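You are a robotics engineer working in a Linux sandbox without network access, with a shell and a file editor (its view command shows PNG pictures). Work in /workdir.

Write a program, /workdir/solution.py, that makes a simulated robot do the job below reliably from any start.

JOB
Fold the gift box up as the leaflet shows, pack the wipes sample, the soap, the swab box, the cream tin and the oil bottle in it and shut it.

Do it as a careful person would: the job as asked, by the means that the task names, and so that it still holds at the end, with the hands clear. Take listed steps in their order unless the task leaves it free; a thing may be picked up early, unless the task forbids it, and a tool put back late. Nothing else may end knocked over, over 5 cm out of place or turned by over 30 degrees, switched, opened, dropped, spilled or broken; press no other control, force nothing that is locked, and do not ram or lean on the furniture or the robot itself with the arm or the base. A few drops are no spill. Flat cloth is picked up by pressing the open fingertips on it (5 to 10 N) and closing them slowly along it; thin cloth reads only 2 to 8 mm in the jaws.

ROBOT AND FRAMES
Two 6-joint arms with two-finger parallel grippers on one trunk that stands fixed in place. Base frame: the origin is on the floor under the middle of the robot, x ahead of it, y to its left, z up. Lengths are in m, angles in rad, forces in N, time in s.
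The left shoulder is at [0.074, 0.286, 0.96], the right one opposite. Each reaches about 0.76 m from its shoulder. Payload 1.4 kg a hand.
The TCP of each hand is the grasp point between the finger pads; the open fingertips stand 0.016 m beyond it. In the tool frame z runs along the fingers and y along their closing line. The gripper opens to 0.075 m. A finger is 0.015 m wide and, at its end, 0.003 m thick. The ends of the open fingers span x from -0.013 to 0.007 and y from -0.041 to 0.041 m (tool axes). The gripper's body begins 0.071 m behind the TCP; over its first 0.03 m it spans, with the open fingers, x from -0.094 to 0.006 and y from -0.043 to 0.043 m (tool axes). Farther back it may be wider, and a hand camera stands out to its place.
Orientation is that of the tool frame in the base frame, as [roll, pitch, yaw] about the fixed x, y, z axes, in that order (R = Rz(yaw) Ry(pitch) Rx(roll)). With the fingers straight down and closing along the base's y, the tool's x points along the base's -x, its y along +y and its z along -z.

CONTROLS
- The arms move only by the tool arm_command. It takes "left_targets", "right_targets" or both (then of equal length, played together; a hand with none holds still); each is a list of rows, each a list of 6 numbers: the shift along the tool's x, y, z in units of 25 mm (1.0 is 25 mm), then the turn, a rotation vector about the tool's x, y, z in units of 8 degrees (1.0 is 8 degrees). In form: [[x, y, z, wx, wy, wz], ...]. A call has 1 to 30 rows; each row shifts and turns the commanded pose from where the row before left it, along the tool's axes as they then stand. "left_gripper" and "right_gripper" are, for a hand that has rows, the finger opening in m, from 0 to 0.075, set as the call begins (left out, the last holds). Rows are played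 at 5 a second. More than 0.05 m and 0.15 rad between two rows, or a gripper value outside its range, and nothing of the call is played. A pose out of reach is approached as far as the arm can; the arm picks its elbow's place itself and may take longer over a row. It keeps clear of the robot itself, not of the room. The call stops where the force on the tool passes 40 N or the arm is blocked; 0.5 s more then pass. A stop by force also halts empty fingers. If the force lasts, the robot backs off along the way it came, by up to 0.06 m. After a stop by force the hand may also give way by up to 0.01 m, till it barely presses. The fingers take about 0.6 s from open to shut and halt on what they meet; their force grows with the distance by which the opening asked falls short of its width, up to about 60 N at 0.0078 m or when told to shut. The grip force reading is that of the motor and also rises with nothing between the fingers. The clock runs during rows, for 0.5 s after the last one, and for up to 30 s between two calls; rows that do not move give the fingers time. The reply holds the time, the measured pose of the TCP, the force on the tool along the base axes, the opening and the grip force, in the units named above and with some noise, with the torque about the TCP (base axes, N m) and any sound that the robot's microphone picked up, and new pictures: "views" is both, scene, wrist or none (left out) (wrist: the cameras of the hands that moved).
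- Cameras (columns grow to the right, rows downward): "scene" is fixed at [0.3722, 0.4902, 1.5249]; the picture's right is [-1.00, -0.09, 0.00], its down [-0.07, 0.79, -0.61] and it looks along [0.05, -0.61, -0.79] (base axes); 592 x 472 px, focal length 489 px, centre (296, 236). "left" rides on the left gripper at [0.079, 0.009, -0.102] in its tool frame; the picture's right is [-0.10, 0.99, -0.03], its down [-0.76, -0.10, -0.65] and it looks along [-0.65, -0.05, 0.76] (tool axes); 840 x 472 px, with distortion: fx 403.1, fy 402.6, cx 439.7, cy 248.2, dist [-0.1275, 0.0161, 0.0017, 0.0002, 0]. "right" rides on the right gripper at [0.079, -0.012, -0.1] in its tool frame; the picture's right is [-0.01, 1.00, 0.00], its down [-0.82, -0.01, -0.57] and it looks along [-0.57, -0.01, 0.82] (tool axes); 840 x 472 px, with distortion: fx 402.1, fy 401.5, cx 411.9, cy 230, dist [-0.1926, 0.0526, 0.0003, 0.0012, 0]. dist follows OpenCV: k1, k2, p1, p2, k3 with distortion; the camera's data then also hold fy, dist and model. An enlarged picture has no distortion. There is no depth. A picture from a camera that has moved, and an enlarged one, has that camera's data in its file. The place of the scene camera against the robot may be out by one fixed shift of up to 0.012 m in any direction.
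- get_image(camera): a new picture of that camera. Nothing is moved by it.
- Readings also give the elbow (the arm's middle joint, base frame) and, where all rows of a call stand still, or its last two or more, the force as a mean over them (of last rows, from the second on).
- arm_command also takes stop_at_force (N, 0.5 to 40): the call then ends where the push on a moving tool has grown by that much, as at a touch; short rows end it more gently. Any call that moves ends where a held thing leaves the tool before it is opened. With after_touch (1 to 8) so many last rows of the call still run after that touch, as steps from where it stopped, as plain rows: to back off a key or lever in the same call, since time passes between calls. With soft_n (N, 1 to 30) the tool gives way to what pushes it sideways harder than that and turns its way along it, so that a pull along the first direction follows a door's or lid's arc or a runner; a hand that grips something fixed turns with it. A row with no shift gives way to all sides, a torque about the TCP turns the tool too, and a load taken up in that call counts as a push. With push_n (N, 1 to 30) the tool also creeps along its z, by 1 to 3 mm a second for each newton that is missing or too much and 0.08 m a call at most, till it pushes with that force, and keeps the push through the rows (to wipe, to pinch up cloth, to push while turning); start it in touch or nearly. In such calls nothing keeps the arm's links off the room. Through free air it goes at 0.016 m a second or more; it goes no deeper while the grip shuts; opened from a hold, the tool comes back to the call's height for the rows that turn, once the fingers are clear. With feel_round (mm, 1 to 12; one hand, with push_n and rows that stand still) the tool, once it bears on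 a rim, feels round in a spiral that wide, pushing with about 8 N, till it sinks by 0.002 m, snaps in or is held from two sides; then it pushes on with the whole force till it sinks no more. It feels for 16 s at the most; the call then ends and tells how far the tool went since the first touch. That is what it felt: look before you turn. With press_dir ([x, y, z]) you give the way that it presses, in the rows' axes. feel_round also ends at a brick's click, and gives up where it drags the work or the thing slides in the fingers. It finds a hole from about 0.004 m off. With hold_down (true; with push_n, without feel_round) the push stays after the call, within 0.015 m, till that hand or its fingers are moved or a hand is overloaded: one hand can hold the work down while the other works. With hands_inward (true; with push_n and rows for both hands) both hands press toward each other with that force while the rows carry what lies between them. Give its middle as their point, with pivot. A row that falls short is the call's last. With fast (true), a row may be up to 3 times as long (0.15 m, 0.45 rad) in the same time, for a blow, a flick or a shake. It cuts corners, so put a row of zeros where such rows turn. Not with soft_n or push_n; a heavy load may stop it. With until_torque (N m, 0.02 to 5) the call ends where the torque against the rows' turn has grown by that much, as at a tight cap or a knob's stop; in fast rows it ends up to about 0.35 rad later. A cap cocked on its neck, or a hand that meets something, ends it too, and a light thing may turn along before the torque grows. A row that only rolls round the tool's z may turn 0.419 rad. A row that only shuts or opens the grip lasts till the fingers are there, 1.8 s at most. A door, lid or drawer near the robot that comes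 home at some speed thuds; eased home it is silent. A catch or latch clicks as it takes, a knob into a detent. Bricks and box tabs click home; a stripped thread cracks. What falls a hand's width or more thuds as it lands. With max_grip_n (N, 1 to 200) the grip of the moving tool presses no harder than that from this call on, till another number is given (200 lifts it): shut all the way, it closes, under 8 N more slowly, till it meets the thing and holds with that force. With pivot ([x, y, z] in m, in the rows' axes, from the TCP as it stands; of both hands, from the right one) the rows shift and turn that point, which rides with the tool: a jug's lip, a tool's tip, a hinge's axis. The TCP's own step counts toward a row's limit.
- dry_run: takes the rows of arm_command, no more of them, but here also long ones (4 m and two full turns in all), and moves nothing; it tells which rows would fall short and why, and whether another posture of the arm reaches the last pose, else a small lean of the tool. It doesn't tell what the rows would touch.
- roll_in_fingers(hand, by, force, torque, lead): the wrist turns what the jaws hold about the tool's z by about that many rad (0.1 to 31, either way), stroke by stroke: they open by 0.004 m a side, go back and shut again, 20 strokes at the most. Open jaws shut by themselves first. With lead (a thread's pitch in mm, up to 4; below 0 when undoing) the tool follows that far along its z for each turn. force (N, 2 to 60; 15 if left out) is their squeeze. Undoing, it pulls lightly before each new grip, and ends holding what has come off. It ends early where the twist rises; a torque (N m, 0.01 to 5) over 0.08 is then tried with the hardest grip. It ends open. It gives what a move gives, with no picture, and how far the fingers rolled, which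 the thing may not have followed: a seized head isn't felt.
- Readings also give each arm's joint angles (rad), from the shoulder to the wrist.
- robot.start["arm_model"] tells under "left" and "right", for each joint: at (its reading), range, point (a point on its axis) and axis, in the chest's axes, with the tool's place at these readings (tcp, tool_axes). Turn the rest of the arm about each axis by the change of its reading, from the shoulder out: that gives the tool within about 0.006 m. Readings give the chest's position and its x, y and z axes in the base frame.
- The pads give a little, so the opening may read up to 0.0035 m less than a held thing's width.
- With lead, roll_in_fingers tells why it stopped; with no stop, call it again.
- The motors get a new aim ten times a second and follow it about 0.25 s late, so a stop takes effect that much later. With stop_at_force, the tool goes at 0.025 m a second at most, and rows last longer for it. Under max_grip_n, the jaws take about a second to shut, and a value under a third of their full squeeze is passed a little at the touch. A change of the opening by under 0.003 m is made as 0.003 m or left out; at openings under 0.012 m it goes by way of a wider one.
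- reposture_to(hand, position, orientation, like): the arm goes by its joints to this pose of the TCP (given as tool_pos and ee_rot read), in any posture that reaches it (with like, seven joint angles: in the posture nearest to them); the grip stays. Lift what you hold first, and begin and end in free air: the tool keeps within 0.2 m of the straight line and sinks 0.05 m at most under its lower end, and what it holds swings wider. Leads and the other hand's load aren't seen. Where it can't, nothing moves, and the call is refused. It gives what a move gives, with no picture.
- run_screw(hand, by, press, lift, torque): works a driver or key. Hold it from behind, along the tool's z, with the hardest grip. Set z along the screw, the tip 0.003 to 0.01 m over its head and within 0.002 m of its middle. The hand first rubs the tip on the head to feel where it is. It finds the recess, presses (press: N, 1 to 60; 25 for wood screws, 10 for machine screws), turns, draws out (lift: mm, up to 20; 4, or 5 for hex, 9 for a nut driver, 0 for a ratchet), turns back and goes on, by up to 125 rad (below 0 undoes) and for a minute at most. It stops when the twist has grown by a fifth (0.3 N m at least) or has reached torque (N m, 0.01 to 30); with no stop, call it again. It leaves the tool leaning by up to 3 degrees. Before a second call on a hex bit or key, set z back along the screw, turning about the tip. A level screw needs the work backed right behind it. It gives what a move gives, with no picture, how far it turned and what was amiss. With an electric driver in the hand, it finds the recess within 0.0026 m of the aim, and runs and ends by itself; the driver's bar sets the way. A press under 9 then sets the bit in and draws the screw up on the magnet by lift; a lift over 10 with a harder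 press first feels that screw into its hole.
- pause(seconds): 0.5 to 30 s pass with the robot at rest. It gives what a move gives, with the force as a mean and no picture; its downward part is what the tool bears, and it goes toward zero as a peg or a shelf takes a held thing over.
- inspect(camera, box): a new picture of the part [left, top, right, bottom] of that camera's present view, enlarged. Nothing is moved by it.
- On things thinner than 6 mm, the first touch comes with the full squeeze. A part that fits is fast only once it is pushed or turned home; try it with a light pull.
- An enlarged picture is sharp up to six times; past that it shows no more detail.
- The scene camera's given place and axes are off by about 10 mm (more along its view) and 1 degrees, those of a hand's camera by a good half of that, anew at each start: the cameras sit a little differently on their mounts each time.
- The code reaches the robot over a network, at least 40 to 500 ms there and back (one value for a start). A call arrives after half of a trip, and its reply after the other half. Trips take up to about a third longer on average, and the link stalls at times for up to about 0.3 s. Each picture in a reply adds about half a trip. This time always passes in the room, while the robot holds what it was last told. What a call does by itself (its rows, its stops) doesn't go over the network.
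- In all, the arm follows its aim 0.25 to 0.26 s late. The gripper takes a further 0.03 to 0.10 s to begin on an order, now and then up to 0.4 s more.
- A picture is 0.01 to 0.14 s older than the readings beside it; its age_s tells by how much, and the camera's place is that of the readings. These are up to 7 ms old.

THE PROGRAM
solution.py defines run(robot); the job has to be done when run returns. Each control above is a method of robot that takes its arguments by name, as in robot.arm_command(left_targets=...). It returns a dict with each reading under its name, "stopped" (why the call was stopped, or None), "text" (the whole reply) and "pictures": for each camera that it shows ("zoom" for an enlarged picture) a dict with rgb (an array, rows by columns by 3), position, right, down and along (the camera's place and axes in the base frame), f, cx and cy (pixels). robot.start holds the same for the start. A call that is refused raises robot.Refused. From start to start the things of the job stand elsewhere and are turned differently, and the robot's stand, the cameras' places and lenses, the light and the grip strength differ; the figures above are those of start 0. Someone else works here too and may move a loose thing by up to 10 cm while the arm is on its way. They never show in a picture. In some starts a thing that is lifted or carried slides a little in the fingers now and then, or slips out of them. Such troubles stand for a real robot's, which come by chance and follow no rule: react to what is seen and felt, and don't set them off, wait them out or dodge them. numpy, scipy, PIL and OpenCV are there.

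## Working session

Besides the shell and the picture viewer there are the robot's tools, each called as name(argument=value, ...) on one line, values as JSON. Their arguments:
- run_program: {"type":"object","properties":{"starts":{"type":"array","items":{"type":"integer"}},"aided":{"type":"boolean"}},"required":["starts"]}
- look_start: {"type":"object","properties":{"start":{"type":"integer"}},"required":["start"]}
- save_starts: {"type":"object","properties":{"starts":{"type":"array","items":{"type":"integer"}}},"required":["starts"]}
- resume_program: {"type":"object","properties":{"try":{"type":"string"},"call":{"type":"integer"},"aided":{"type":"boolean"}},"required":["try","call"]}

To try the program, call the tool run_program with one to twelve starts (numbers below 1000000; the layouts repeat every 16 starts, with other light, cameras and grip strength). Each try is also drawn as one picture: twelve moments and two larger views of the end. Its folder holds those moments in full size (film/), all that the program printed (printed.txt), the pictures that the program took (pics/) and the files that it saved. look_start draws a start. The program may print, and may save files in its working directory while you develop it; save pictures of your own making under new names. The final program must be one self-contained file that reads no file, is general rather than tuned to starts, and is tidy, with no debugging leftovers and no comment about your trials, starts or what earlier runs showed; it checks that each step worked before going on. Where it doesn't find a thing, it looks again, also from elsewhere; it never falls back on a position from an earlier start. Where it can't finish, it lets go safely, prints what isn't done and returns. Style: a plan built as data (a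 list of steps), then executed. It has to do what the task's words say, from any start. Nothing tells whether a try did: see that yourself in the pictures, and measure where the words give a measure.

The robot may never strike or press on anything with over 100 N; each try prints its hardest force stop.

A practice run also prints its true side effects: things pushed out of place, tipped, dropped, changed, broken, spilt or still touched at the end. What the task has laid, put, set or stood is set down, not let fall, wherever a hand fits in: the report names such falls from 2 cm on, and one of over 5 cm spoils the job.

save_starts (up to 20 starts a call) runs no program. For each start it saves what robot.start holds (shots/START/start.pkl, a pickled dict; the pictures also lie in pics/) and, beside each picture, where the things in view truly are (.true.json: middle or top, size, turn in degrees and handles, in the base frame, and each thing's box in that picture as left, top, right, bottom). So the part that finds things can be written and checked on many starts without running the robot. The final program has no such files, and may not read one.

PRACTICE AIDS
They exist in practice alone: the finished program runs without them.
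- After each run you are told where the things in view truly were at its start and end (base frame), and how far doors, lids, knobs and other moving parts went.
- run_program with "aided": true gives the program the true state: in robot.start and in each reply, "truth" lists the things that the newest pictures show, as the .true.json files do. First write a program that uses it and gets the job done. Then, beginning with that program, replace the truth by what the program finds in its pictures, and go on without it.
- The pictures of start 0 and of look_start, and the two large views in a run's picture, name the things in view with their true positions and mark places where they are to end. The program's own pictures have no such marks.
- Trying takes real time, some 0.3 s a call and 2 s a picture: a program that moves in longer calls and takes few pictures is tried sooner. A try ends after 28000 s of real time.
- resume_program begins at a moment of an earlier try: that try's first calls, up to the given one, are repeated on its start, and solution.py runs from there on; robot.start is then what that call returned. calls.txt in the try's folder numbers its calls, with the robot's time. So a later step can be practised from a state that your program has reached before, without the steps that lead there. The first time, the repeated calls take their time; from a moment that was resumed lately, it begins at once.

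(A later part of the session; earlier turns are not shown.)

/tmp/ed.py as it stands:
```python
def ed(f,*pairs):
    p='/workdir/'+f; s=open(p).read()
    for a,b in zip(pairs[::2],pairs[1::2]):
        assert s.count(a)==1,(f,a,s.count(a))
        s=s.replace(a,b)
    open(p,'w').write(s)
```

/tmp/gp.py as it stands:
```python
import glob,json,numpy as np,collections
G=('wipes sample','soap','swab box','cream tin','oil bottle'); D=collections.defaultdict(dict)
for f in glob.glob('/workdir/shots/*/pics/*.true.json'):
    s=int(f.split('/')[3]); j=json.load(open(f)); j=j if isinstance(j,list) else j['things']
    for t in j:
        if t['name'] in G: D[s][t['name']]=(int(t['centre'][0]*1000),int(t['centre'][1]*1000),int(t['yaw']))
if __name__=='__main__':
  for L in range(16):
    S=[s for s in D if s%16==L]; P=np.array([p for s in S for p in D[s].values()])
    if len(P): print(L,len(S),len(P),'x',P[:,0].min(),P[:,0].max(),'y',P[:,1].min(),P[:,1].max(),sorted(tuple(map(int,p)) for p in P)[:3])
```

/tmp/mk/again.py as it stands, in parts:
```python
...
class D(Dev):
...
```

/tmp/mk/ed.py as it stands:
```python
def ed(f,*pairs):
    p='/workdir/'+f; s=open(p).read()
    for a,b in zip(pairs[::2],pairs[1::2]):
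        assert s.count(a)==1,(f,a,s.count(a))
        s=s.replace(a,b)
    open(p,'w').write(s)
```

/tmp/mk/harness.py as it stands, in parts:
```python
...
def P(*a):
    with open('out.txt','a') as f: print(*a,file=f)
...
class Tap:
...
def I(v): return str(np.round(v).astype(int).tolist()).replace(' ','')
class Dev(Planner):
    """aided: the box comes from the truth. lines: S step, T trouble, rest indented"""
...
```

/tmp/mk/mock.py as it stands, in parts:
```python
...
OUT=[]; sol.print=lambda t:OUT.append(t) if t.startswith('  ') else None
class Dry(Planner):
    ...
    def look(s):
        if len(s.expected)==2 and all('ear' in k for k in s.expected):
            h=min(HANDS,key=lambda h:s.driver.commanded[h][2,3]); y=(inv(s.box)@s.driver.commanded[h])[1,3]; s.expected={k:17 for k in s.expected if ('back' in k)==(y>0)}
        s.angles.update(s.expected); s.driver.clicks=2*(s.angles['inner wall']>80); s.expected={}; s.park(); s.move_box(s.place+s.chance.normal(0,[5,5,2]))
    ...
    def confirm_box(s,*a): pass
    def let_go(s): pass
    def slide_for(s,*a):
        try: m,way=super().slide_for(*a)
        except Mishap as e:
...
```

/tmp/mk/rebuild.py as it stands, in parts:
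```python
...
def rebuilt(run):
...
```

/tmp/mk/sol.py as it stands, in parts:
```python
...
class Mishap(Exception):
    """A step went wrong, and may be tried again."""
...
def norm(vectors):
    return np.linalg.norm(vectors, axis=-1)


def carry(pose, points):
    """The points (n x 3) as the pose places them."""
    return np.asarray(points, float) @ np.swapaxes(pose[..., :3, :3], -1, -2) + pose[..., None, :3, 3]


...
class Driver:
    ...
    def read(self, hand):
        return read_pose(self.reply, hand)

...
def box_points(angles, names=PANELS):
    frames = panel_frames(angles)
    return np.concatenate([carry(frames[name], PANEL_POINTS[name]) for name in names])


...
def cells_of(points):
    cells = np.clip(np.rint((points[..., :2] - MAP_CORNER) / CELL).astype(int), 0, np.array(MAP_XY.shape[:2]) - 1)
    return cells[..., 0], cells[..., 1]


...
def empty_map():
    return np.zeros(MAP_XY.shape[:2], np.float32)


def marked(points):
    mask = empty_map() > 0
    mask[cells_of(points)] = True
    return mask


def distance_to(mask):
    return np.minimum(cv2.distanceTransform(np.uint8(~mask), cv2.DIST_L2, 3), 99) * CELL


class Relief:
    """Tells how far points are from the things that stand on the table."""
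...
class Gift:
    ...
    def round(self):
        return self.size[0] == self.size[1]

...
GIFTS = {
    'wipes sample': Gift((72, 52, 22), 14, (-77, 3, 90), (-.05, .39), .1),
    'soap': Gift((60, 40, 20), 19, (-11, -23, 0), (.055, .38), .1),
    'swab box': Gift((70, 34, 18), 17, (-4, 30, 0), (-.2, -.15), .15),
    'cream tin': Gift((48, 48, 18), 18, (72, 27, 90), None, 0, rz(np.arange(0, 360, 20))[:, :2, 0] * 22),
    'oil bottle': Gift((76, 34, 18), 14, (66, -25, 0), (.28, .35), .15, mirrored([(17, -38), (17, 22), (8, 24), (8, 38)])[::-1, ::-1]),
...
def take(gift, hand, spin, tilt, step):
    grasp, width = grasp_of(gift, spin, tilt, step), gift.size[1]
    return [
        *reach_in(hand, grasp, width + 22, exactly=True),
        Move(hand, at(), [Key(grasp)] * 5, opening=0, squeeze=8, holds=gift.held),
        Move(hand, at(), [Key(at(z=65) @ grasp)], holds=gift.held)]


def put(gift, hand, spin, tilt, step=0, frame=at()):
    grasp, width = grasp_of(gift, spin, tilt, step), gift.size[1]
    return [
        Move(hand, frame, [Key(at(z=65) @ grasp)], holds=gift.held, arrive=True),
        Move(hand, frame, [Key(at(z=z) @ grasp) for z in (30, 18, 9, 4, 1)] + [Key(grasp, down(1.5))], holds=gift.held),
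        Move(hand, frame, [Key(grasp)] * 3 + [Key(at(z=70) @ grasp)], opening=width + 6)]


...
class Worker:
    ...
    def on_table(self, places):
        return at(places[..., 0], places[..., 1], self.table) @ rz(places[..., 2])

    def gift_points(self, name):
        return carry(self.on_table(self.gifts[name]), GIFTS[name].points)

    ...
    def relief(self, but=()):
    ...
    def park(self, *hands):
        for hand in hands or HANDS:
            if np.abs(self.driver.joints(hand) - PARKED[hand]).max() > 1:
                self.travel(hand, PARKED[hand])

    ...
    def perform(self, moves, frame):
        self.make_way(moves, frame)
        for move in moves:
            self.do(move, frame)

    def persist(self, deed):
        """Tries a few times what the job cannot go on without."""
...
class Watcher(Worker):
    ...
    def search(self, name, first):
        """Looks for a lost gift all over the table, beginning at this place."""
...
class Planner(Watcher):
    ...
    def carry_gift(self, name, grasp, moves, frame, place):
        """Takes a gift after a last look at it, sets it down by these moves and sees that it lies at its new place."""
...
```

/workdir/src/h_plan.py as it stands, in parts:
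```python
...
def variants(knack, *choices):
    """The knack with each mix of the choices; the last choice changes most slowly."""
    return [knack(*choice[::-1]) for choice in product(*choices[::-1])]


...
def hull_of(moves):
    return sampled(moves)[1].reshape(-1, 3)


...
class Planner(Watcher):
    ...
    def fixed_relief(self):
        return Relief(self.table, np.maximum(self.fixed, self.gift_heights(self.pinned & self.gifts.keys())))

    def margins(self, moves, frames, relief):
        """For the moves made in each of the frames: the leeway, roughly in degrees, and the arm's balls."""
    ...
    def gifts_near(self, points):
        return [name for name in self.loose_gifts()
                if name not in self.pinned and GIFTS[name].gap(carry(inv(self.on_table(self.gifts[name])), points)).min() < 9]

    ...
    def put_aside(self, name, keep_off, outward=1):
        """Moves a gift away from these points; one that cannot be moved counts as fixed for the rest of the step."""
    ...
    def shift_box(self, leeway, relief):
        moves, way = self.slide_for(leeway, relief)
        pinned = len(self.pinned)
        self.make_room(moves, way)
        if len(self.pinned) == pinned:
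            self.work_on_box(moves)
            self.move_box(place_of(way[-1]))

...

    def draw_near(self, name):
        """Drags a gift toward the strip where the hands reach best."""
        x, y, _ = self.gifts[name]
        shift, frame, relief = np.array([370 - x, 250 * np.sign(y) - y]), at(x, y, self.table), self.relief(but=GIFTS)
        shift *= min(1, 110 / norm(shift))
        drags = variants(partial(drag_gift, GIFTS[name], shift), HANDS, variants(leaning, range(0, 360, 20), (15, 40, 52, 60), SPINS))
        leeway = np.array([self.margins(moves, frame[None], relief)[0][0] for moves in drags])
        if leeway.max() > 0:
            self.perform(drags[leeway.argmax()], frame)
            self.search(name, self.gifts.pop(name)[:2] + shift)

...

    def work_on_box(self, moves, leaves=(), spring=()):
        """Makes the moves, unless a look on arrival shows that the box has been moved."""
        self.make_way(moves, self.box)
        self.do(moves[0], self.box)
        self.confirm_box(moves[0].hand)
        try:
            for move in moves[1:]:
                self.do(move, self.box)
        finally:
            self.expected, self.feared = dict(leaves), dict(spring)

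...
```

```bash
cd /workdir && grep -n "class Relief" -A22 src/e_room.py; sed -n 1,45p src/eg_gifts.py; grep -n "def confirm(" -A62 src/gg_watch.py
```

```text
42:class Relief:
43-    """Tells how far points are from the things that stand on the table."""
44-
45-    def __init__(self, table, heights):
46-        beside = np.array([distance_to(heights > z) for z in range(0, 400, 10)]) ** 2
47-        squares = np.minimum(beside, 80 ** 2)
48-        for layers in range(1, 9):
49-            np.minimum(squares[layers:], beside[:-layers] + (10 * layers - 10) ** 2, out=squares[layers:])
50-        self.table, self.gaps = table, np.sqrt(squares)
51-
52-    def gap(self, points):
53-        layer = np.clip((points[..., 2] - self.table) // 10, 0, len(self.gaps) - 1).astype(int)
54-        return self.gaps[(layer, *cells_of(points))]
55-
56-
57-def in_sight(view, hand_poses, points):
58-    """Which of the points the hand camera of this view would show, clear of the open fingers."""
59-    local = carry(inv(hand_poses), points)
60-    camera = inv(view.read) @ view.given
61-    return sample(unmasked(view), view.project(local, camera), 0) > .5
62-
63-
64-def unmasked(view):
# ---------------------------------------------------------------- the gifts

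@dataclass
class Gift:
    """`slot` is its x, y and yaw in the box, `brim` the height of its outline, `tint` its colour or None for white."""
    size: tuple
    brim: float
    slot: tuple
    tint: tuple
    hue_leeway: float
    outline: np.ndarray = None

    def __post_init__(self):
        if self.outline is None:
            self.outline = mirrored([(1, -1), (1, 1)]) * self.size[:2] / 2

    @property
    def points(self):
        return np.array([(x, y, z) for z in (0, self.size[2]) for x, y in self.outline])

    @property
    def round(self):
        return self.size[0] == self.size[1]

    @property
    def held(self):
        """The openings of a hand that holds it, also when it lay on its side."""
        return self.size[2] - 5, self.size[1] + 4

    def shift(self, start, end):
        """The change of x, y and yaw between two of its places, but for turns that make no difference."""
        x, y, yaw = np.subtract(end, start)
        return np.array([x, y, 0 if self.round else wrap(2 * yaw) / 2])

    def gap(self, points):
        """How far these points, given in its own frame, are from it."""
        return norm(np.maximum(np.abs(points) - np.multiply(self.size, [.5, .5, 1]), 0))


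GIFTS = {
    'wipes sample': Gift((72, 52, 22), 14, (-77, 3, 90), (-.05, .39), .1),
    'soap': Gift((60, 40, 20), 19, (-11, -23, 0), (.055, .38), .1),
    'swab box': Gift((70, 34, 18), 17, (-4, 30, 0), (-.2, -.15), .15),
    'cream tin': Gift((48, 48, 18), 18, (72, 27, 90), None, 0, rz(np.arange(0, 360, 20))[:, :2, 0] * 22),
    'oil bottle': Gift((76, 34, 18), 14, (66, -25, 0), (.28, .35), .15, mirrored([(17, -38), (17, 22), (8, 24), (8, 38)])[::-1, ::-1]),
143:    def confirm(self, name, hand):
144-        """Checks by the camera of the hand above a gift that it lies there; a shallow view tells little of its distance."""
145-        former, view = self.gifts[name], self.picture(hand)
146-        seen = self.seek(name, [view], former, 60, .17)
147-        x, y, z = np.r_[former[:2], self.table] - view.pose[:3, 3]
148-        sight, doubt = rz(atan2(y, x))[:3, :3], np.hypot([2 - 4 * np.hypot(x, y) / z, 2, 3], 5)
149-        shift = GIFTS[name].shift(former, self.gifts[name]) @ sight
150-        seen = seen and norm(shift / doubt) < 3.5
151-        if not seen and self.newly_missed(name, former):
152-            self.search(name, self.gifts.pop(name))
153-            raise Mishap(f'the {name} is not where it was')
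154-        self.gifts[name] = former + seen * sight @ (shift * (5 / doubt) ** 2)
155-
156-    def search(self, name, first):
157-        """Looks for a lost gift all over the table, beginning at this place."""
158-        spots = sorted(product((300, 480), range(-350, 700, 200)), key=lambda spot: norm(spot - first[:2]))
159-        for middle in [first[:2], first[:2], self.place[:2], *spots]:
160-            hand = 'left' if middle[1] > 0 else 'right'
161-            self.park(OTHER[hand])
162-            view = self.look_round(hand, middle)
163-            if self.seek(name, [view], np.array(middle), 250):
164-                self.take_watch(hand, self.gift_points(name))
165-                if self.seek(name, [view, self.picture(hand)], self.gifts.pop(name), 60, .33):
166-                    return
167-        raise Mishap(f'the {name} is not to be found')
168-
169-    def box_fit(self, views, place, scatter=35):
170-        likely = [np.r_[place, [changes.get(name, self.angles[name]) for name in FLAT]] for changes in (self.expected, self.feared, {})]
171-        return BoxFit(views, self.table, likely, self.chance, scatter)
172-
173-    def track(self, views):
174-        """Notes where the views show the box. Gives its angles, how well it agrees with the views, and whether that is beyond doubt."""
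175-        found = self.box_fit(views, self.place).best()
176-        if found[0] < .45:
177-            found = max(found, self.box_fit(views, self.box_fit(views, self.place, 100).roughly()).best(), key=lambda fit: fit[0])
178-        agreement, state, sure = found
179-        if agreement > 0:
180-            self.move_box(state[:3])
181-        return dict(zip(FLAT, state[3:])), agreement, sure
182-
183-    def confirm_box(self, hand):
184-        """Checks by the camera of the hand above the box that it lies there, and corrects its place for that hand."""
185-        fit = self.box_fit([self.picture(hand)], self.place)
186-        fit.spreads[:3] = 4, 4, .7
187-        states = np.array([fit.polished(state)[0] for state in (fit.slid(fit.likely[0]), fit.likely[0])])
188-        state = states[fit.rating(states).argmax()]
189-        seen = norm((state[:3] - self.place) * [1, 1, 2]) < 14
190-        if not seen and self.newly_missed('box', self.place):
191-            raise Mishap('the box has been moved')
192-        if seen and fit.agreement(state) > .5:
193-            self.move_box(state[:3])
194-
195-    def look(self):
196-        """Finds anew where the box lies, how it is folded and where the gifts in and near it are."""
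197-        angles = {**self.angles, **self.expected}
198-        points = np.r_[self.chance.choice(box_points(angles), 35), self.chance.choice(box_points(angles, self.expected or PANELS), 25)]
199-        views, eyes = [], []
200-        for turn in range(4):
201-            for hand in sorted(HANDS, key=lambda hand: self.driver.read(hand)[2, 3]):
202-                eyes.append(self.take_watch(hand, carry(self.box, points), eyes))
203-            views = views[-2:] + [self.picture(hand) for hand in HANDS]
204-            angles, agreement, sure = self.track(views)
205-            if agreement > .45 and (sure or turn):
```

```bash
cd /workdir && python - <<'E'
s=open('src/h_plan.py').read()
a=s.index('    def draw_near('); b=s.index('    def work_on_box(')
new='''    def clear_round(self, name, points):
        """Takes the other gifts away from these points, or else the box."""
        near = set(self.gifts_near(points)) - {name}
        for other in near:
            self.put_aside(other, points)
        if not near:
            gaps = distance_to(marked(points))
            self.shift_box(lambda frames: gaps[cells_of(carry(frames, box_points(self.angles)))].min(1) / 2 - 12, self.fixed_relief())
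            self.look()

    def draw_near(self, name):
        """Drags a gift toward the strip where the hands reach best, or first clears the way for that."""
        gift, (x, y, _) = GIFTS[name], self.gifts[name]
        shift, frame = np.array([370 - x, 250 * np.sign(y) - y]), at(x, y, self.table)
        shift *= min(1, 90 / norm(shift))
        way = np.linspace(self.gift_points(name), self.gift_points(name) + [*shift, 0], 9)[1:].reshape(-1, 3)
        drags = variants(partial(drag_gift, gift, shift), HANDS, variants(leaning, range(0, 360, 20), (15, 24, 32, 42, 52, 60), ALL_SPINS))

        def best_drag(relief):
            leeway = np.array([self.margins(moves, frame[None], relief)[0][0] for moves in drags])
            return leeway.max() > 0 and drags[leeway.argmax()]

        free = best_drag(self.relief(but=[name]))
        moves = free or best_drag(Relief(self.table, self.fixed))
        if free and set(self.gifts_near(way)) <= {name}:
            self.perform(moves, frame)
            self.search(name, self.gifts.pop(name)[:2] + shift)
        elif moves:
            self.clear_round(name, np.r_[way, carry(frame, hull_of(moves))])

    def uncover(self, name):
        """The ways to take a gift, once neither its place nor the box nor the other gifts keep the hands from it."""
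        for _ in range(5):
            grasps = self.grasps(name)
            if grasps:
                return grasps
            grasps = self.grasps(name, self.fixed_relief())
            if grasps:
                self.clear_round(name, carry(self.on_table(self.gifts[name]), hull_of(take(GIFTS[name], *grasps[0]))))
            else:
                self.draw_near(name)
        raise Mishap(f'the {name} cannot be got at')

'''
open('src/h_plan.py','w').write(s[:a]+new+s[b:])
E
dev/build; cat > /tmp/feas.py <<'E'
import sys; sys.path.insert(0,'/workdir/dev')
from rebuild import *
w=rebuilt('115_start169'); w.fixed=empty_map(); w.place=None; name='soap'; gift=GIFTS[name]; relief=Relief(w.table,w.fixed)
for y in (-400,-236,-100,0,140,300):
    o=[]
    for x in (165,175,185,200,215,230,245):
        w.gifts={name:np.array([x,y,90.])}; g=len(w.grasps(name,relief)); t=time.time()
        shift=np.array([370.-x,250*np.sign(y)-y]); shift*=min(1,90/norm(shift))
        m=max(w.margins(mv,at(x,y,w.table)[None],relief)[0][0] for mv in variants(partial(drag_gift,gift,shift),HANDS,variants(leaning,range(-100,101,20),(15,24,32,42),ALL_SPINS))) if x<=200 else 99
        o.append(f'{x}:{g}/{m:.0f}')
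    print(y,*o,flush=True)
E
time python /tmp/feas.py; tail -8 /tmp/mock_a.txt | sed 's/.*|oil b/|oil b/'
```

```text
-400 165:0/-0 175:0/-0 185:0/4 200:0/12 215:2/99 230:18/99 245:31/99
-236 165:0/-0 175:0/-0 185:0/4 200:0/11 215:0/99 230:15/99 245:34/99
-100 165:0/-1 175:0/-0 185:0/4 200:0/11 215:0/99 230:14/99 245:30/99
0 165:0/-0 175:0/-0 185:0/4 200:0/10 215:0/99 230:12/99 245:26/99
140 165:0/-0 175:0/-0 185:0/4 200:0/12 215:0/99 230:15/99 245:32/99
300 165:0/-0 175:0/-0 185:0/4 200:0/6 215:0/99 230:14/99 245:32/99
|oil b|lid>[386,76,-13]None 66s 332
|oil b|lid>[354,58,-14]None 83s 332
|oil b|lid>[420,20,-13]None 105s 332
|oil b|lid>[347,40,-17]None 93s 332
|oil b|lidNone 68s 360
|oil b|lid>[380,78,-12]None 56s 360
|oil b|lid>[413,-26,32]None 52s 360
|oil b>[406,100,177]>[351,80,-100]|lid>[361,78,-151]None 104s 366
real	0m19.280s
user	0m19.109s
sys	0m0.080s
```

```bash
cd /workdir && cat > dev/dragtest.py <<'E'
import sys; sys.path.insert(0,'/workdir/dev')
from harness import *
def run(robot):
    w=Dev(Tap(robot)); w.persist(w.survey)
    tin=GIFTS['cream tin']; g=w.grasps('cream tin'); place=np.array([257.,-280,0])
    for grasp in g:
        if w.margins(put(tin,*grasp[:3]),w.on_table(place)[None],w.relief(but=['cream tin']))[0][0]>3:
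            w.carry_gift('cream tin',grasp,put(tin,*grasp[:3]),w.on_table(place),place); break
    P('S gifts',w.gifts)
    P('S',len(w.uncover('soap')),w.gifts)
    w.put_aside('soap',carry(w.box,box_points(w.angles)))
    P('S',w.gifts); w.park()
E
cp dev/dragtest.py solution.py; cp dev/sol.py dev/sol_122.py
```

```text
(no output)
```

run_program(starts=[169,1113], aided=true)

```text
start 169: the program crashed; ended at 199 s after 102 calls; force stops 0; side effects: none; picture: runs/123_start169/film.png
truly, at the start (base frame, m): gift box middle [0.428, 0.1, 0.748], turned 72.0 degrees; wipes sample middle [0.51, -0.16, 0.758], turned 59.0 degrees; gift box inside top [0.427, 0.101, 0.75], turned 72.0 degrees; soap middle [0.187, -0.232, 0.757], turned -96.0 degrees; swab box middle [0.434, -0.178, 0.756], turned 90.0 degrees; cream tin middle [0.232, -0.034, 0.756], turned 162.0 degrees; oil bottle middle [0.338, -0.133, 0.756], turned 76.0 degrees; gift box left lid wing middle [0.224, 0.027, 0.748], turned to 0.0 degrees (shut 90.0, open 0.0); gift box left back ear middle [0.302, -0.01, 0.748], turned to 0.0 degrees (shut 90.0, open 0.0); gift box lid middle [0.268, 0.153, 0.748], turned to 0.1 degrees (shut 90.0, open 0.0); gift box back wall middle [0.346, 0.127, 0.748], turned to -0.0 degrees (shut 90.0, open 0.0); gift box lid flap middle [0.195, 0.177, 0.748], turned to -0.0 degrees (shut 90.0, open 0.0); gift box left side middle [0.383, -0.037, 0.748], turned to -0.0 degrees (shut 90.0, open 0.0); gift box right lid wing middle [0.307, 0.281, 0.748], turned to 0.0 degrees (shut 90.0, open 0.0); gift box left front ear middle [0.468, -0.064, 0.748], turned to -0.0 degrees (shut 90.0, open 0.0); gift box right back ear middle [0.391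, 0.264, 0.748], turned to 0.0 degrees (shut 90.0, open 0.0)
truly, at the end (base frame, m): gift box middle [0.428, 0.1, 0.748], turned 72.0 degrees; gift box inside top [0.427, 0.101, 0.75], turned 72.0 degrees; soap middle [0.187, -0.232, 0.757], turned -96.0 degrees; cream tin middle [0.24, -0.09, 0.756], turned 163.0 degrees; gift box left back ear middle [0.302, -0.01, 0.748], turned to 0.0 degrees (shut 90.0, open 0.0); gift box left lid wing middle [0.224, 0.027, 0.748], turned to 0.0 degrees (shut 90.0, open 0.0); gift box left side middle [0.383, -0.037, 0.748], turned to -0.0 degrees (shut 90.0, open 0.0); gift box left front ear middle [0.468, -0.064, 0.748], turned to -0.0 degrees (shut 90.0, open 0.0); gift box lid middle [0.268, 0.153, 0.748], turned to 0.1 degrees (shut 90.0, open 0.0); gift box back wall middle [0.346, 0.127, 0.748], turned to -0.0 degrees (shut 90.0, open 0.0); gift box lid flap middle [0.195, 0.177, 0.748], turned to -0.0 degrees (shut 90.0, open 0.0); gift box front wall middle [0.511, 0.073, 0.748], turned to -0.1 degrees (shut 90.0, open 0.0); gift box wall top middle [0.535, 0.065, 0.748], turned to 0.0 degrees (shut 90.0, open 0.0); tub nozzle middle [0.513, 0.442, 0.76], turned -99.0 degrees; gift box inner wall middle [0.559, 0.057, 0.748], turned to 0.0 degrees (shut 90.0, open 0.0)
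truly, parts that move: gift box left lid wing turns from 90 (shut) to 0 (open) degrees: 0 at the start, 0 to 0 on the way, 0 at the end; gift box left back ear turns from 90 (shut) to 0 (open) degrees: 0 at the start, 0 to 0 on the way, 0 at the end; gift box lid turns from 90 (shut) to 0 (open) degrees: 0.1 at the start, 0.1 to 0.1 on the way, 0.1 at the end; gift box back wall turns from 90 (shut) to 0 (open) degrees: -0 at the start, -0 to -0 on the way, -0 at the end; gift box lid flap turns from 90 (shut) to 0 (open) degrees: -0 at the start, -0 to -0 on the way, -0 at the end; gift box left side turns from 90 (shut) to 0 (open) degrees: -0 at the start, -0 to -0 on the way, -0 at the end; gift box right lid wing turns from 90 (shut) to 0 (open) degrees: 0 at the start, 0 to 0 on the way, 0 at the end; gift box left front ear turns from 90 (shut) to 0 (open) degrees: -0 at the start, -0 to -0 on the way, -0 at the end
Traceback (most recent call last):
  File "solution.py", line 8, in run
    w.carry_gift('cream tin',grasp,put(tin,*grasp[:3]),w.on_table(place),place); break
    ~~~~~~~~~~~~^^^^^^^^^^^^^^^^^^^^^^^^^^^^^^^^^^^^^^^^^^^^^^^^^^^^^^^^^^^^^^^
  File "/workdir/dev/sol.py", line 2179, in carry_gift
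    self.confirm(name, hand)
    ~~~~~~~~~~~~^^^^^^^^^^^^
  File "/workdir/dev/harness.py", line 83, in confirm
    try: super().confirm(name,hand)
         ~~~~~~~~~~~~~~~^^^^^^^^^^^
  File "/workdir/dev/sol.py", line 1906, in confirm
    raise Mishap(f'the {name} is not where it was')
sol.Mishap: the cream tin is not where it was

start 1113: the program ran to its end; ended at 312 s after 144 calls; force stops 0; side effects: none; picture: runs/123_start1113/film.png
truly, at the start (base frame, m): gift box middle [0.428, 0.1, 0.75], turned 72.0 degrees; wipes sample middle [0.51, -0.16, 0.759], turned 59.0 degrees; gift box inside top [0.427, 0.101, 0.751], turned 72.0 degrees; soap middle [0.187, -0.232, 0.758], turned -96.0 degrees; swab box middle [0.434, -0.178, 0.757], turned 90.0 degrees; cream tin middle [0.232, -0.034, 0.757], turned 162.0 degrees; oil bottle middle [0.338, -0.133, 0.757], turned 76.0 degrees; gift box back wall middle [0.346, 0.127, 0.75], turned to -0.0 degrees (shut 90.0, open 0.0); gift box lid middle [0.268, 0.153, 0.75], turned to 0.1 degrees (shut 90.0, open 0.0); gift box left back ear middle [0.302, -0.01, 0.75], turned to 0.0 degrees (shut 90.0, open 0.0); gift box left lid wing middle [0.224, 0.027, 0.75], turned to 0.0 degrees (shut 90.0, open 0.0); gift box lid flap middle [0.195, 0.177, 0.75], turned to -0.0 degrees (shut 90.0, open 0.0); gift box left side middle [0.383, -0.037, 0.75], turned to -0.0 degrees (shut 90.0, open 0.0); gift box right lid wing middle [0.307, 0.281, 0.75], turned to 0.0 degrees (shut 90.0, open 0.0); gift box right back ear middle [0.391, 0.264, 0.75], turned to 0.0 degrees (shut 90.0, open 0.0); gift box front wall middle [0.511, 0.073, 0.75], turned to -0.1 degrees (shut 90.0, open 0.0)
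truly, at the end (base frame, m): gift box middle [0.428, 0.1, 0.75], turned 72.0 degrees; wipes sample middle [0.51, -0.16, 0.759], turned 59.0 degrees; gift box inside top [0.427, 0.101, 0.751], turned 72.0 degrees; soap middle [0.257, -0.275, 0.758], turned 53.0 degrees; swab box middle [0.434, -0.178, 0.757], turned 90.0 degrees; cream tin middle [0.517, -0.33, 0.757], turned -21.0 degrees; oil bottle middle [0.338, -0.133, 0.757], turned 76.0 degrees; wipes roll middle [0.397, 0.605, 0.79], turned -114.0 degrees; tub nozzle middle [0.397, 0.423, 0.761], turned -98.0 degrees; gift box right lid wing middle [0.307, 0.281, 0.75], turned to 0.0 degrees (shut 90.0, open 0.0); wipes roll middle [0.495, 0.527, 0.79], turned -50.0 degrees; gift box right back ear middle [0.391, 0.264, 0.75], turned to 0.0 degrees (shut 90.0, open 0.0); tub nozzle middle [0.513, 0.442, 0.761], turned -99.0 degrees; gift box lid flap middle [0.195, 0.177, 0.75], turned to -0.0 degrees (shut 90.0, open 0.0); wipes roll middle [0.558, 0.516, 0.79], turned -123.0 degrees; gift box lid middle [0.268, 0.153, 0.75], turned to 0.1 degrees (shut 90.0, open 0.0)
truly, parts that move: gift box back wall turns from 90 (shut) to 0 (open) degrees: -0 at the start, -0 to -0 on the way, -0 at the end; gift box lid turns from 90 (shut) to 0 (open) degrees: 0.1 at the start, 0.1 to 0.1 on the way, 0.1 at the end; gift box left back ear turns from 90 (shut) to 0 (open) degrees: 0 at the start, 0 to 0 on the way, 0 at the end; gift box left lid wing turns from 90 (shut) to 0 (open) degrees: 0 at the start, 0 to 0 on the way, 0 at the end; gift box lid flap turns from 90 (shut) to 0 (open) degrees: -0 at the start, -0 to -0 on the way, -0 at the end; gift box left side turns from 90 (shut) to 0 (open) degrees: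 -0 at the start, -0 to -0 on the way, -0 at the end; gift box right lid wing turns from 90 (shut) to 0 (open) degrees: 0 at the start, 0 to 0 on the way, 0 at the end; gift box right back ear turns from 90 (shut) to 0 (open) degrees: 0 at the start, 0 to 0 on the way, 0 at the end
```

```bash
cd /workdir; for r in runs/122*; do echo $r; grep -v "^S.*{" $r/out.txt | grep "gift\|way\|^[STM]" | cut -c1-150; tail -5 $r/printed.txt; done
```

```text
runs/122*grep: runs/122*/out.txt: No such file or directory
tail: cannot open 'runs/122*/printed.txt' for reading: No such file or directory
```

```bash
cd /workdir && for r in runs/123*; do echo $r; grep -v "^S.*{" $r/out.txt | cut -c1-130 | awk -v r=$r 'r~/169/ || /gift|way|^[STM]/'; done
```

```text
runs/123_start1113
S survey [424,98,72] 748.4 19 5
  way right [10,0,57] z [2,0,10] y [-10,0,2] q [45,33,12,52,9,47]
  gift cream tin [225,-37,0] true [228,-36,162] 0 [0.748, 0.766]
  way right [0,0,6] z [2,0,10] y [-10,0,2] q [47,38,18,41,9,49]
  way right [0,0,6] z [2,0,10] y [-10,0,2] q [4,26,40,34,2,6]
  gift cream tin [257,-279,0] true [263,-277,162] 0 [0.748, 0.766]
  way right [0,0,57] z [0,0,10] y [0,10,0] q [-7,-3,57,36,1,86]
  gift cream tin [260,-279,0] true [263,-277,162] 0 [0.748, 0.766]
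  way right [0,0,5] z [0,0,10] y [0,10,0] q [-7,9,61,19,1,86]
  way right [0,0,5] z [0,0,10] y [0,10,0] q [1,53,-14,50,1,-84]
  gift cream tin [513,-332,177] true [514,-332,-21] 0 [0.748, 0.766]
M aside cream tin [257,-279,0] [513,-332,177]
  way right [-3,0,22] z [5,0,8] y [-8,0,5] q [14,34,38,49,9,15]
  way right [0,0,57] z [0,0,10] y [-10,0,0] q [5,-2,55,36,1,103]
  gift soap [269,-239,-98] true [271,-238,-97] 0 [0.748, 0.768]
  way right [0,0,5] z [0,0,10] y [-10,0,0] q [5,10,60,19,1,105]
  way right [0,0,5] z [0,0,10] y [-10,0,0] q [15,13,56,20,1,-36]
  gift soap [251,-278,54] true [254,-277,53] 0 [0.748, 0.768]
M aside soap [269,-238,-96] [251,-278,54]
runs/123_start169
S survey [425,98,72] 747.1 18 5
ck 91  t 165.6
  way right [9,-5,57] z [2,-1,10] y [-9,5,2] q [42,25,25,42,12,73]
  gift cream tin [235,-96,0] true [237,-92,163] 0 [0.747, 0.765]
```

save_starts(starts=[2000,2001,2002,2003,2004,2005,2006,2007,2008,2010,2011,2012,2013,2014,2015,2016,2017,2018,2019,2020])

```text
shots/2000: start.pkl, pics/000_scene.true.json, pics/000_right.true.json, pics/000_left.true.json
shots/2001: start.pkl, pics/000_scene.true.json, pics/000_right.true.json, pics/000_left.true.json
shots/2002: start.pkl, pics/000_scene.true.json, pics/000_right.true.json, pics/000_left.true.json
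shots/2003: start.pkl, pics/000_scene.true.json, pics/000_right.true.json, pics/000_left.true.json
shots/2004: start.pkl, pics/000_scene.true.json, pics/000_right.true.json, pics/000_left.true.json
shots/2005: start.pkl, pics/000_scene.true.json, pics/000_right.true.json, pics/000_left.true.json
shots/2006: start.pkl, pics/000_scene.true.json, pics/000_right.true.json, pics/000_left.true.json
shots/2007: start.pkl, pics/000_scene.true.json, pics/000_right.true.json, pics/000_left.true.json
shots/2008: start.pkl, pics/000_scene.true.json, pics/000_right.true.json, pics/000_left.true.json
shots/2010: start.pkl, pics/000_scene.true.json, pics/000_right.true.json, pics/000_left.true.json
shots/2011: start.pkl, pics/000_scene.true.json, pics/000_right.true.json, pics/000_left.true.json
shots/2012: start.pkl, pics/000_scene.true.json, pics/000_right.true.json, pics/000_left.true.json
shots/2013: start.pkl, pics/000_scene.true.json, pics/000_right.true.json, pics/000_left.true.json
shots/2014: start.pkl, pics/000_scene.true.json, pics/000_right.true.json, pics/000_left.true.json
shots/2015: start.pkl, pics/000_scene.true.json, pics/000_right.true.json, pics/000_left.true.json
shots/2016: start.pkl, pics/000_scene.true.json, pics/000_right.true.json, pics/000_left.true.json
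shots/2017: start.pkl, pics/000_scene.true.json, pics/000_right.true.json, pics/000_left.true.json
shots/2018: start.pkl, pics/000_scene.true.json, pics/000_right.true.json, pics/000_left.true.json
shots/2019: start.pkl, pics/000_scene.true.json, pics/000_right.true.json, pics/000_left.true.json
shots/2020: start.pkl, pics/000_scene.true.json, pics/000_right.true.json, pics/000_left.true.json
```

save_starts(starts=[2021,2022,2023,2024,2026,2027,2028,2029,2030,2031,2032,2033,2034,2035,2036,2037,2038,2039,2040,2042])

```text
shots/2021: start.pkl, pics/000_scene.true.json, pics/000_right.true.json, pics/000_left.true.json
shots/2022: start.pkl, pics/000_scene.true.json, pics/000_right.true.json, pics/000_left.true.json
shots/2023: start.pkl, pics/000_scene.true.json, pics/000_right.true.json, pics/000_left.true.json
shots/2024: start.pkl, pics/000_scene.true.json, pics/000_right.true.json, pics/000_left.true.json
shots/2026: start.pkl, pics/000_scene.true.json, pics/000_right.true.json, pics/000_left.true.json
shots/2027: start.pkl, pics/000_scene.true.json, pics/000_right.true.json, pics/000_left.true.json
shots/2028: start.pkl, pics/000_scene.true.json, pics/000_right.true.json, pics/000_left.true.json
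shots/2029: start.pkl, pics/000_scene.true.json, pics/000_right.true.json, pics/000_left.true.json
shots/2030: start.pkl, pics/000_scene.true.json, pics/000_right.true.json, pics/000_left.true.json
shots/2031: start.pkl, pics/000_scene.true.json, pics/000_right.true.json, pics/000_left.true.json
shots/2032: start.pkl, pics/000_scene.true.json, pics/000_right.true.json, pics/000_left.true.json
shots/2033: start.pkl, pics/000_scene.true.json, pics/000_right.true.json, pics/000_left.true.json
shots/2034: start.pkl, pics/000_scene.true.json, pics/000_right.true.json, pics/000_left.true.json
shots/2035: start.pkl, pics/000_scene.true.json, pics/000_right.true.json, pics/000_left.true.json
shots/2036: start.pkl, pics/000_scene.true.json, pics/000_right.true.json, pics/000_left.true.json
shots/2037: start.pkl, pics/000_scene.true.json, pics/000_right.true.json, pics/000_left.true.json
shots/2038: start.pkl, pics/000_scene.true.json, pics/000_right.true.json, pics/000_left.true.json
shots/2039: start.pkl, pics/000_scene.true.json, pics/000_right.true.json, pics/000_left.true.json
shots/2040: start.pkl, pics/000_scene.true.json, pics/000_right.true.json, pics/000_left.true.json
shots/2042: start.pkl, pics/000_scene.true.json, pics/000_right.true.json, pics/000_left.true.json
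```

save_starts(starts=[2043,2044,2045,2046,2047,2048,2049,2050,2051,2052,2053,2054,2055,2056,2058,2059,2060,2061,2062,2063])

```text
shots/2043: start.pkl, pics/000_scene.true.json, pics/000_right.true.json, pics/000_left.true.json
shots/2044: start.pkl, pics/000_scene.true.json, pics/000_right.true.json, pics/000_left.true.json
shots/2045: start.pkl, pics/000_scene.true.json, pics/000_right.true.json, pics/000_left.true.json
shots/2046: start.pkl, pics/000_scene.true.json, pics/000_right.true.json, pics/000_left.true.json
shots/2047: start.pkl, pics/000_scene.true.json, pics/000_right.true.json, pics/000_left.true.json
shots/2048: start.pkl, pics/000_scene.true.json, pics/000_right.true.json, pics/000_left.true.json
shots/2049: start.pkl, pics/000_scene.true.json, pics/000_right.true.json, pics/000_left.true.json
shots/2050: start.pkl, pics/000_scene.true.json, pics/000_right.true.json, pics/000_left.true.json
shots/2051: start.pkl, pics/000_scene.true.json, pics/000_right.true.json, pics/000_left.true.json
shots/2052: start.pkl, pics/000_scene.true.json, pics/000_right.true.json, pics/000_left.true.json
shots/2053: start.pkl, pics/000_scene.true.json, pics/000_right.true.json, pics/000_left.true.json
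shots/2054: start.pkl, pics/000_scene.true.json, pics/000_right.true.json, pics/000_left.true.json
shots/2055: start.pkl, pics/000_scene.true.json, pics/000_right.true.json, pics/000_left.true.json
shots/2056: start.pkl, pics/000_scene.true.json, pics/000_right.true.json, pics/000_left.true.json
shots/2058: start.pkl, pics/000_scene.true.json, pics/000_right.true.json, pics/000_left.true.json
shots/2059: start.pkl, pics/000_scene.true.json, pics/000_right.true.json, pics/000_left.true.json
shots/2060: start.pkl, pics/000_scene.true.json, pics/000_right.true.json, pics/000_left.true.json
shots/2061: start.pkl, pics/000_scene.true.json, pics/000_right.true.json, pics/000_left.true.json
shots/2062: start.pkl, pics/000_scene.true.json, pics/000_right.true.json, pics/000_left.true.json
shots/2063: start.pkl, pics/000_scene.true.json, pics/000_right.true.json, pics/000_left.true.json
```

```bash
cd /tmp && python - <<'E'
from gp import *
for L in range(16):
    C=collections.defaultdict(list)
    for s in sorted(D):
        if s%16==L: C[tuple(np.round(np.array(D[s].get('soap',(0,0,0)))/3).astype(int)*3)].append(s)
    print(L,{tuple(map(int,k)):v for k,v in C.items()})
E
```

```text
0 {(510, -357, 129): [0, 16, 32, 2000, 2016, 2032, 2048]}
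1 {(558, -69, 162): [1, 17, 2001, 2017, 2033, 2049]}
2 {(249, -24, 168): [2, 2002, 2018, 2034, 2050]}
3 {(459, -60, -15): [3, 2003, 2019, 2035, 2051]}
4 {(462, 45, -105): [4, 20, 2004, 2020, 2036, 2052]}
5 {(510, -54, -84): [5, 2005, 2021, 2037, 2053]}
6 {(495, -165, 111): [6, 2006, 2022, 2038, 2054]}
7 {(591, -99, -78): [7, 2007, 2023, 2039, 2055]}
8 {(504, -228, 45): [8, 168, 2008, 2024, 2040, 2056]}
9 {(297, -33, -51): [9, 41, 57, 1001, 1017, 1033, 1049, 1097, 1129, 1161, 1177], (432, -243, -51): [25, 1065, 1081], (186, -231, -96): [169, 1113, 1145]}
10 {(339, -231, -90): [10, 2010, 2026, 2042, 2058]}
11 {(540, -198, 60): [11, 2011, 2027, 2043, 2059]}
12 {(465, 18, 15): [12, 2012, 2028, 2044, 2060]}
13 {(267, -93, -177): [13, 29, 2013, 2029, 2045, 2061]}
14 {(519, -24, -123): [14, 2030], (519, -27, -123): [2014, 2046, 2062]}
15 {(447, -120, 105): [15, 2015, 2031, 2047, 2063]}
```

```bash
cd /workdir; printf "3 0 0 5\n" > dev/todo.txt; cp dev/again.py solution.py; python - <<'E'
import sys; sys.path.insert(0,'dev')
from ed import ed
ed('dev/mock.py',"    def let_go(s): pass\n","    def let_go(s): pass\n    def search(s,name,first): s.gifts[name]=np.r_[first[:2],-96]; OUT.append(' drag'+I(first))\n")
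E
ls runs/123_start169/ck* runs/123_start1113/ck*; cd /tmp/mk && (nohup python /workdir/dev/mock.py 123_start169@91 123_start1113@$(ls /workdir/runs/123_start1113/ck* | head -1 | sed 's/.*ck//; s/.pkl//') > /tmp/mock_b.txt 2>&1 &)
```

```text
runs/123_start1113/ck91.pkl
runs/123_start169/ck91.pkl
```

resume_program(try="115_start168", call=947, aided=true)

```text
start 168: the program ran to its end; ended at 2882 s after 141 calls; force stops 0; side effects: none; picture: runs/127_start168/film.png
truly, at the start (base frame, m): gift box middle [0.485, 0.191, 0.745], turned 108.0 degrees; wipes sample middle [0.638, -0.014, 0.755], turned 174.0 degrees; gift box inside top [0.484, 0.19, 0.747], turned 108.0 degrees; soap middle [0.504, -0.229, 0.754], turned 45.0 degrees; swab box middle [0.553, -0.115, 0.753], turned 104.0 degrees; cream tin middle [0.461, -0.123, 0.753], turned -162.0 degrees; oil bottle middle [0.354, -0.14, 0.753], turned 111.0 degrees; gift box lid middle [0.325, 0.139, 0.745], turned to 0.1 degrees (shut 90.0, open 0.0); gift box left lid wing middle [0.363, 0.011, 0.745], turned to 0.0 degrees (shut 90.0, open 0.0); gift box lid flap middle [0.252, 0.116, 0.745], turned to -0.0 degrees (shut 90.0, open 0.0); gift box back wall middle [0.403, 0.164, 0.745], turned to -0.0 degrees (shut 90.0, open 0.0); gift box left back ear middle [0.447, 0.027, 0.745], turned to 0.0 degrees (shut 90.0, open 0.0); gift box right lid wing middle [0.282, 0.266, 0.745], turned to 0.0 degrees (shut 90.0, open 0.0); gift box left side middle [0.529, 0.053, 0.745], turned to -0.0 degrees (shut 90.0, open 0.0); gift box right back ear middle [0.359, 0.301, 0.745], turned to 0.0 degrees (shut 90.0, open 0.0); gift box right side middle [0.441, 0.328, 0.745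], turned to -0.0 degrees (shut 90.0, open 0.0)
truly, at the end (base frame, m): gift box middle [0.321, -0.017, 0.745], turned -4.0 degrees; gift box inside top [0.321, -0.016, 0.747], turned -4.0 degrees; gift box wall top middle [0.317, -0.078, 0.79], turned to 85.9 degrees (shut 90.0, open 0.0); gift box front wall middle [0.317, -0.082, 0.768], turned to 89.4 degrees (shut 90.0, open 0.0); gift box inner wall middle [0.317, -0.075, 0.769], turned to 93.2 degrees (shut 90.0, open 0.0); gift box lid flap middle [0.317, -0.07, 0.765], turned to 83.8 degrees (shut 90.0, open 0.0); gift box right front ear middle [0.41, -0.084, 0.768], turned to 89.6 degrees (shut 90.0, open 0.0); gift box lid middle [0.321, -0.01, 0.787], turned to 95.7 degrees (shut 90.0, open 0.0); gift box right lid wing middle [0.436, -0.019, 0.77], turned to 95.4 degrees (shut 90.0, open 0.0); gift box right side middle [0.442, -0.025, 0.768], turned to 89.8 degrees (shut 90.0, open 0.0); gift box left lid wing middle [0.205, -0.005, 0.77], turned to 92.1 degrees (shut 90.0, open 0.0); gift box left side middle [0.199, -0.01, 0.768], turned to 89.8 degrees (shut 90.0, open 0.0); gift box back wall middle [0.325, 0.048, 0.768], turned to 87.4 degrees (shut 90.0, open 0.0); gift box leaflet middle [0.897, 0.068, 0.876], turned -92.0 degrees
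truly, parts that move: gift box lid turns from 90 (shut) to 0 (open) degrees: 0.1 at the start, 0.1 to 95.8 on the way, 95.7 at the end; gift box left lid wing turns from 90 (shut) to 0 (open) degrees: 0 at the start, 0 to 96.3 on the way, 92.1 at the end; gift box lid flap turns from 90 (shut) to 0 (open) degrees: -0 at the start, -0 to 114.4 on the way, 83.8 at the end; gift box back wall turns from 90 (shut) to 0 (open) degrees: -0 at the start, -0 to 90.6 on the way, 87.4 at the end; gift box left back ear turns from 90 (shut) to 0 (open) degrees: 0 at the start, 0 to 97.4 on the way, 89.6 at the end; gift box right lid wing turns from 90 (shut) to 0 (open) degrees: 0 at the start, 0 to 96.8 on the way, 95.4 at the end; gift box left side turns from 90 (shut) to 0 (open) degrees: -0 at the start, -0 to 89.8 on the way, 89.8 at the end; gift box right back ear turns from 90 (shut) to 0 (open) degrees: 0 at the start, 0 to 92.3 on the way, 89.4 at the end
```

```bash
cd /workdir; r=$(ls -d runs/*start168 | tail -1); grep "^[#ST]" $r/out.txt; python dev/shutgeo.py $(basename $r) | grep -v "^[0-9]*   " | cut -c1-125 | tail -20; cat /tmp/mock_b.txt
```

```text
# 3 0 0 5
S 951-995 lid shut [353,0,-6] bw=28 lid=43 flap=68 lw=92 rs=94 rbe=93 FAILED
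T   trouble: the box has been moved
S 995-1014 lid shut [353,3,-6] bw=37 flap=49 lw=95 rs=91 FAILED
S 1014-1052 lid shut [330,-18,-5] bw=52 lid=55 flap=39 FAILED
S 1052-1088 lid shut [331,-16,-4] bw=87 lid=96 flap=44
966 10 bw91 lid84 flap45 tip[-83,37] | r[-160,142] r29 touch r27 pen-128.1 | lidfinger r62 pen-0.8 back r18 pen-5.0
970 11 bw91 lid86 flap25 tip[-88,41] | r[-160,142] r65 touch r99 pen100.5 | lidfinger r62 pen0.4 back r25 pen-10.0 S 951-995 
1022 3 bw88 lid65 flap51 tip[-73,88] | r[-53,49] r33 touch r36 pen45.5 | lidfinger r70 pen-0.1 back r31 pen1.5
1023 4 bw88 lid65 flap51 tip[-72,88] | r[-106,98] r63 touch r99 pen100.5 | lidfinger r69 pen-0.6 back r32 pen0.6
1024 5 bw87 lid65 flap51 tip[-72,88] | r[-165,101] r115 touch r99 pen100.5 | lidfinger r69 pen-0.7 back r32 pen0.7
1025 6 bw87 lid66 flap51 tip[-72,88] | r[-120,94] r78 touch r99 pen100.5 | lidfinger r69 pen-0.7 back r32 pen0.8
1026 7 bw87 lid66 flap51 tip[-72,88] | r[-107,91] r68 touch r36 pen-61.5 | lidfinger r69 pen-0.5 back r31 pen1.1
1027 8 bw86 lid66 flap51 tip[-71,89] | r[-83,89] r47 touch r35 pen-36.6 | lidfinger r70 pen-0.4 back r31 pen1.5
1028 9 bw89 lid83 flap51 tip[-79,40] | r[-92,79] r18 touch r16 pen-35.8 | lidfinger r68 pen-1.1 back r21 pen0.5
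1029 10 bw87 lid87 flap43 tip[-81,40] | r[-159,142] r39 touch r36 pen-130.8 | lidfinger r65 pen0.1 back r19 pen-4.1
1033 11 bw87 lid90 flap19 tip[-86,45] | r[-159,142] r79 touch r99 pen100.5 | lidfinger r64 pen1.3 back r27 pen-8.7 S 1014-105
1059 3 bw86 lid68 flap40 tip[-75,90] | r[-50,50] r22 touch r26 pen48.5 | lidfinger r67 pen-1.4 back r29 pen-0.8
1060 4 bw86 lid68 flap39 tip[-75,91] | r[-103,99] r62 touch r99 pen100.5 | lidfinger r67 pen-1.0 back r29 pen-0.6
1064 5 bw84 lid71 flap39 tip[-74,88] | r[-98,69] r64 touch r36 pen-37.7 | lidfinger r66 pen-1.2 back r29 pen-2.8
1065 6 bw84 lid71 flap69 tip[-65,72] | r[-67,54] r50 touch r36 pen1.5 | lidfinger r66 pen-1.6 back r30 pen-3.2
1066 7 bw84 lid69 flap76 tip[-60,76] | r[-62,58] r51 touch r36 pen0.7 | lidfinger r69 pen-0.6 back r31 pen-0.0
1071 8 bw83 lid67 flap107 tip[-42,71] | r[-41,53] r53 touch r36 pen1.6 | lidfinger r69 pen-0.6 back r32 pen-0.6
1076 9 bw89 lid72 flap114 tip[-45,49] | r[-42,42] r43 touch r36 pen2.8 | lidfinger r67 pen0.4 back r27 pen-0.7
1077 10 bw87 lid96 flap84 tip[-55,4] | r[-94,125] r-82 touch r99 pen100.5 | lidfinger r60 pen0.3 back r8 pen-8.7
1081 11 bw87 lid96 flap84 tip[-55,4] | r[-94,124] r-82 touch r99 pen100.5 | lidfinger r60 pen1.3 back r20 pen-12.9 S 1052-108
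123_start169@91[425,98,72]|rs|rs|rs cre[260,-275]|ls|ls|ls|left |right|rbe>[383,66,24] oil[516,-334]|rfe>[399,60,114]|lbe>[387,83,93]|lfe>[383,93,82]|fw>[442,52,23]|fw wip[424,-310]|fw>[437,43,31]|fw>[445,44,20]|flap|flap|lw>[450,59,-4]|lw|rw>[452,0,44]|rw|bw>[475,-4,21]|wipes|soap cre[508,-244] drag[273,-243]|swab |cream>[434,-52,11]|oil b|lidNone 53s 260
123_start1113@91[424,98,72]|rs|rs cre[223,-129]|rs|ls>[441,97,62]|ls|ls|left |right|rbe>[381,68,25] oil[516,-334]|rfe>[334,104,-63]|lbe|lfe>[389,144,-146] swa[445,-308]|fw>[368,142,-117]|fw>[398,40,-36]|fw|fw|flap|flap>[380,42,-27]|lw|lw|rw>[327,46,-49]|rw|bw>[340,-67,-34]|wipes|soap drag[273,-241]|swab |cream>[344,-8,-27]|oil b|lid>[346,-17,-20]None 48s 279
```

```bash
cd /workdir && grep "look\|hover\|^S\| 12 l" runs/127_start168/out.txt | cut -c1-160; sed -n 195,215p src/gg_watch.py
```

```text
  hover [-0.5  0.5  0. ]
  971 12 l d[-2,-1,-3] 1deg F[1,-2,0] o74.7 g0 bw=73 lid=59 flap=42 lbe=88
  look 977 2 0.66 UNSURE err [-1,0,0] lfe=89 rfe=89
  look 983 4 -0.04 UNSURE err [15,-4,-16] flap=-12 lfe=89 lw=-27 rfe=89
  look 989 4 0.24 UNSURE err [-2,1,-1] bw=18 lid=-15 flap=5 lw=16 rfe=89
  look 995 4 0.50 UNSURE err [0,-2,0] wt=5 bw=-6 lid=6 flap=17 rs=4 rfe=89
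S 951-995 lid shut [353,0,-6] bw=28 lid=43 flap=68 lw=92 rs=94 rbe=93 FAILED
  look 1008 2 0.78 UNSURE err [0,0,0] lid=5 rfe=89 rbe=-8
  look 1014 4 0.83 UNSURE err [0,1,0] rfe=89
S 995-1014 lid shut [353,3,-6] bw=37 flap=49 lw=95 rs=91 FAILED
  hover [-3.5 -2.8 -0.2]
  1034 12 l d[-2,-1,-4] 1deg F[-2,1,0] o74.7 g0 bw=73 lid=59 flap=37 lbe=88
  look 1040 2 0.69 UNSURE err [-2,2,0] lbe=9 rfe=89 rbe=4
  look 1046 4 0.44 UNSURE err [-2,-1,0] lbe=9 rfe=89
  look 1052 4 0.80 UNSURE err [0,1,0] lbe=9 rfe=89
S 1014-1052 lid shut [330,-18,-5] bw=52 lid=55 flap=39 FAILED
  hover [-0.8 -0.1  0.4]
  1082 12 l d[1,11,-14] 1deg F[1,-1,1] o74.7 g0
  look 1088 2 0.85  err [0,2,0] flap=-40 lbe=7
S 1052-1088 lid shut [331,-16,-4] bw=87 lid=96 flap=44
    def look(self):
        """Finds anew where the box lies, how it is folded and where the gifts in and near it are."""
        angles = {**self.angles, **self.expected}
        points = np.r_[self.chance.choice(box_points(angles), 35), self.chance.choice(box_points(angles, self.expected or PANELS), 25)]
        views, eyes = [], []
        for turn in range(4):
            for hand in sorted(HANDS, key=lambda hand: self.driver.read(hand)[2, 3]):
                eyes.append(self.take_watch(hand, carry(self.box, points), eyes))
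            views = views[-2:] + [self.picture(hand) for hand in HANDS]
            angles, agreement, sure = self.track(views)
            if agreement > .45 and (sure or turn):
                break
        if agreement < .1:
            raise Lost('the box does not lie on the table as it should')
        self.angles, self.expected, self.feared = angles, {}, {}
        for name, former in list(self.gifts.items()):
            if self.seek(name, views, former, 150, .42) and norm((self.gifts[name] - former)[:2]) < 15:
                self.gifts[name] = former
```

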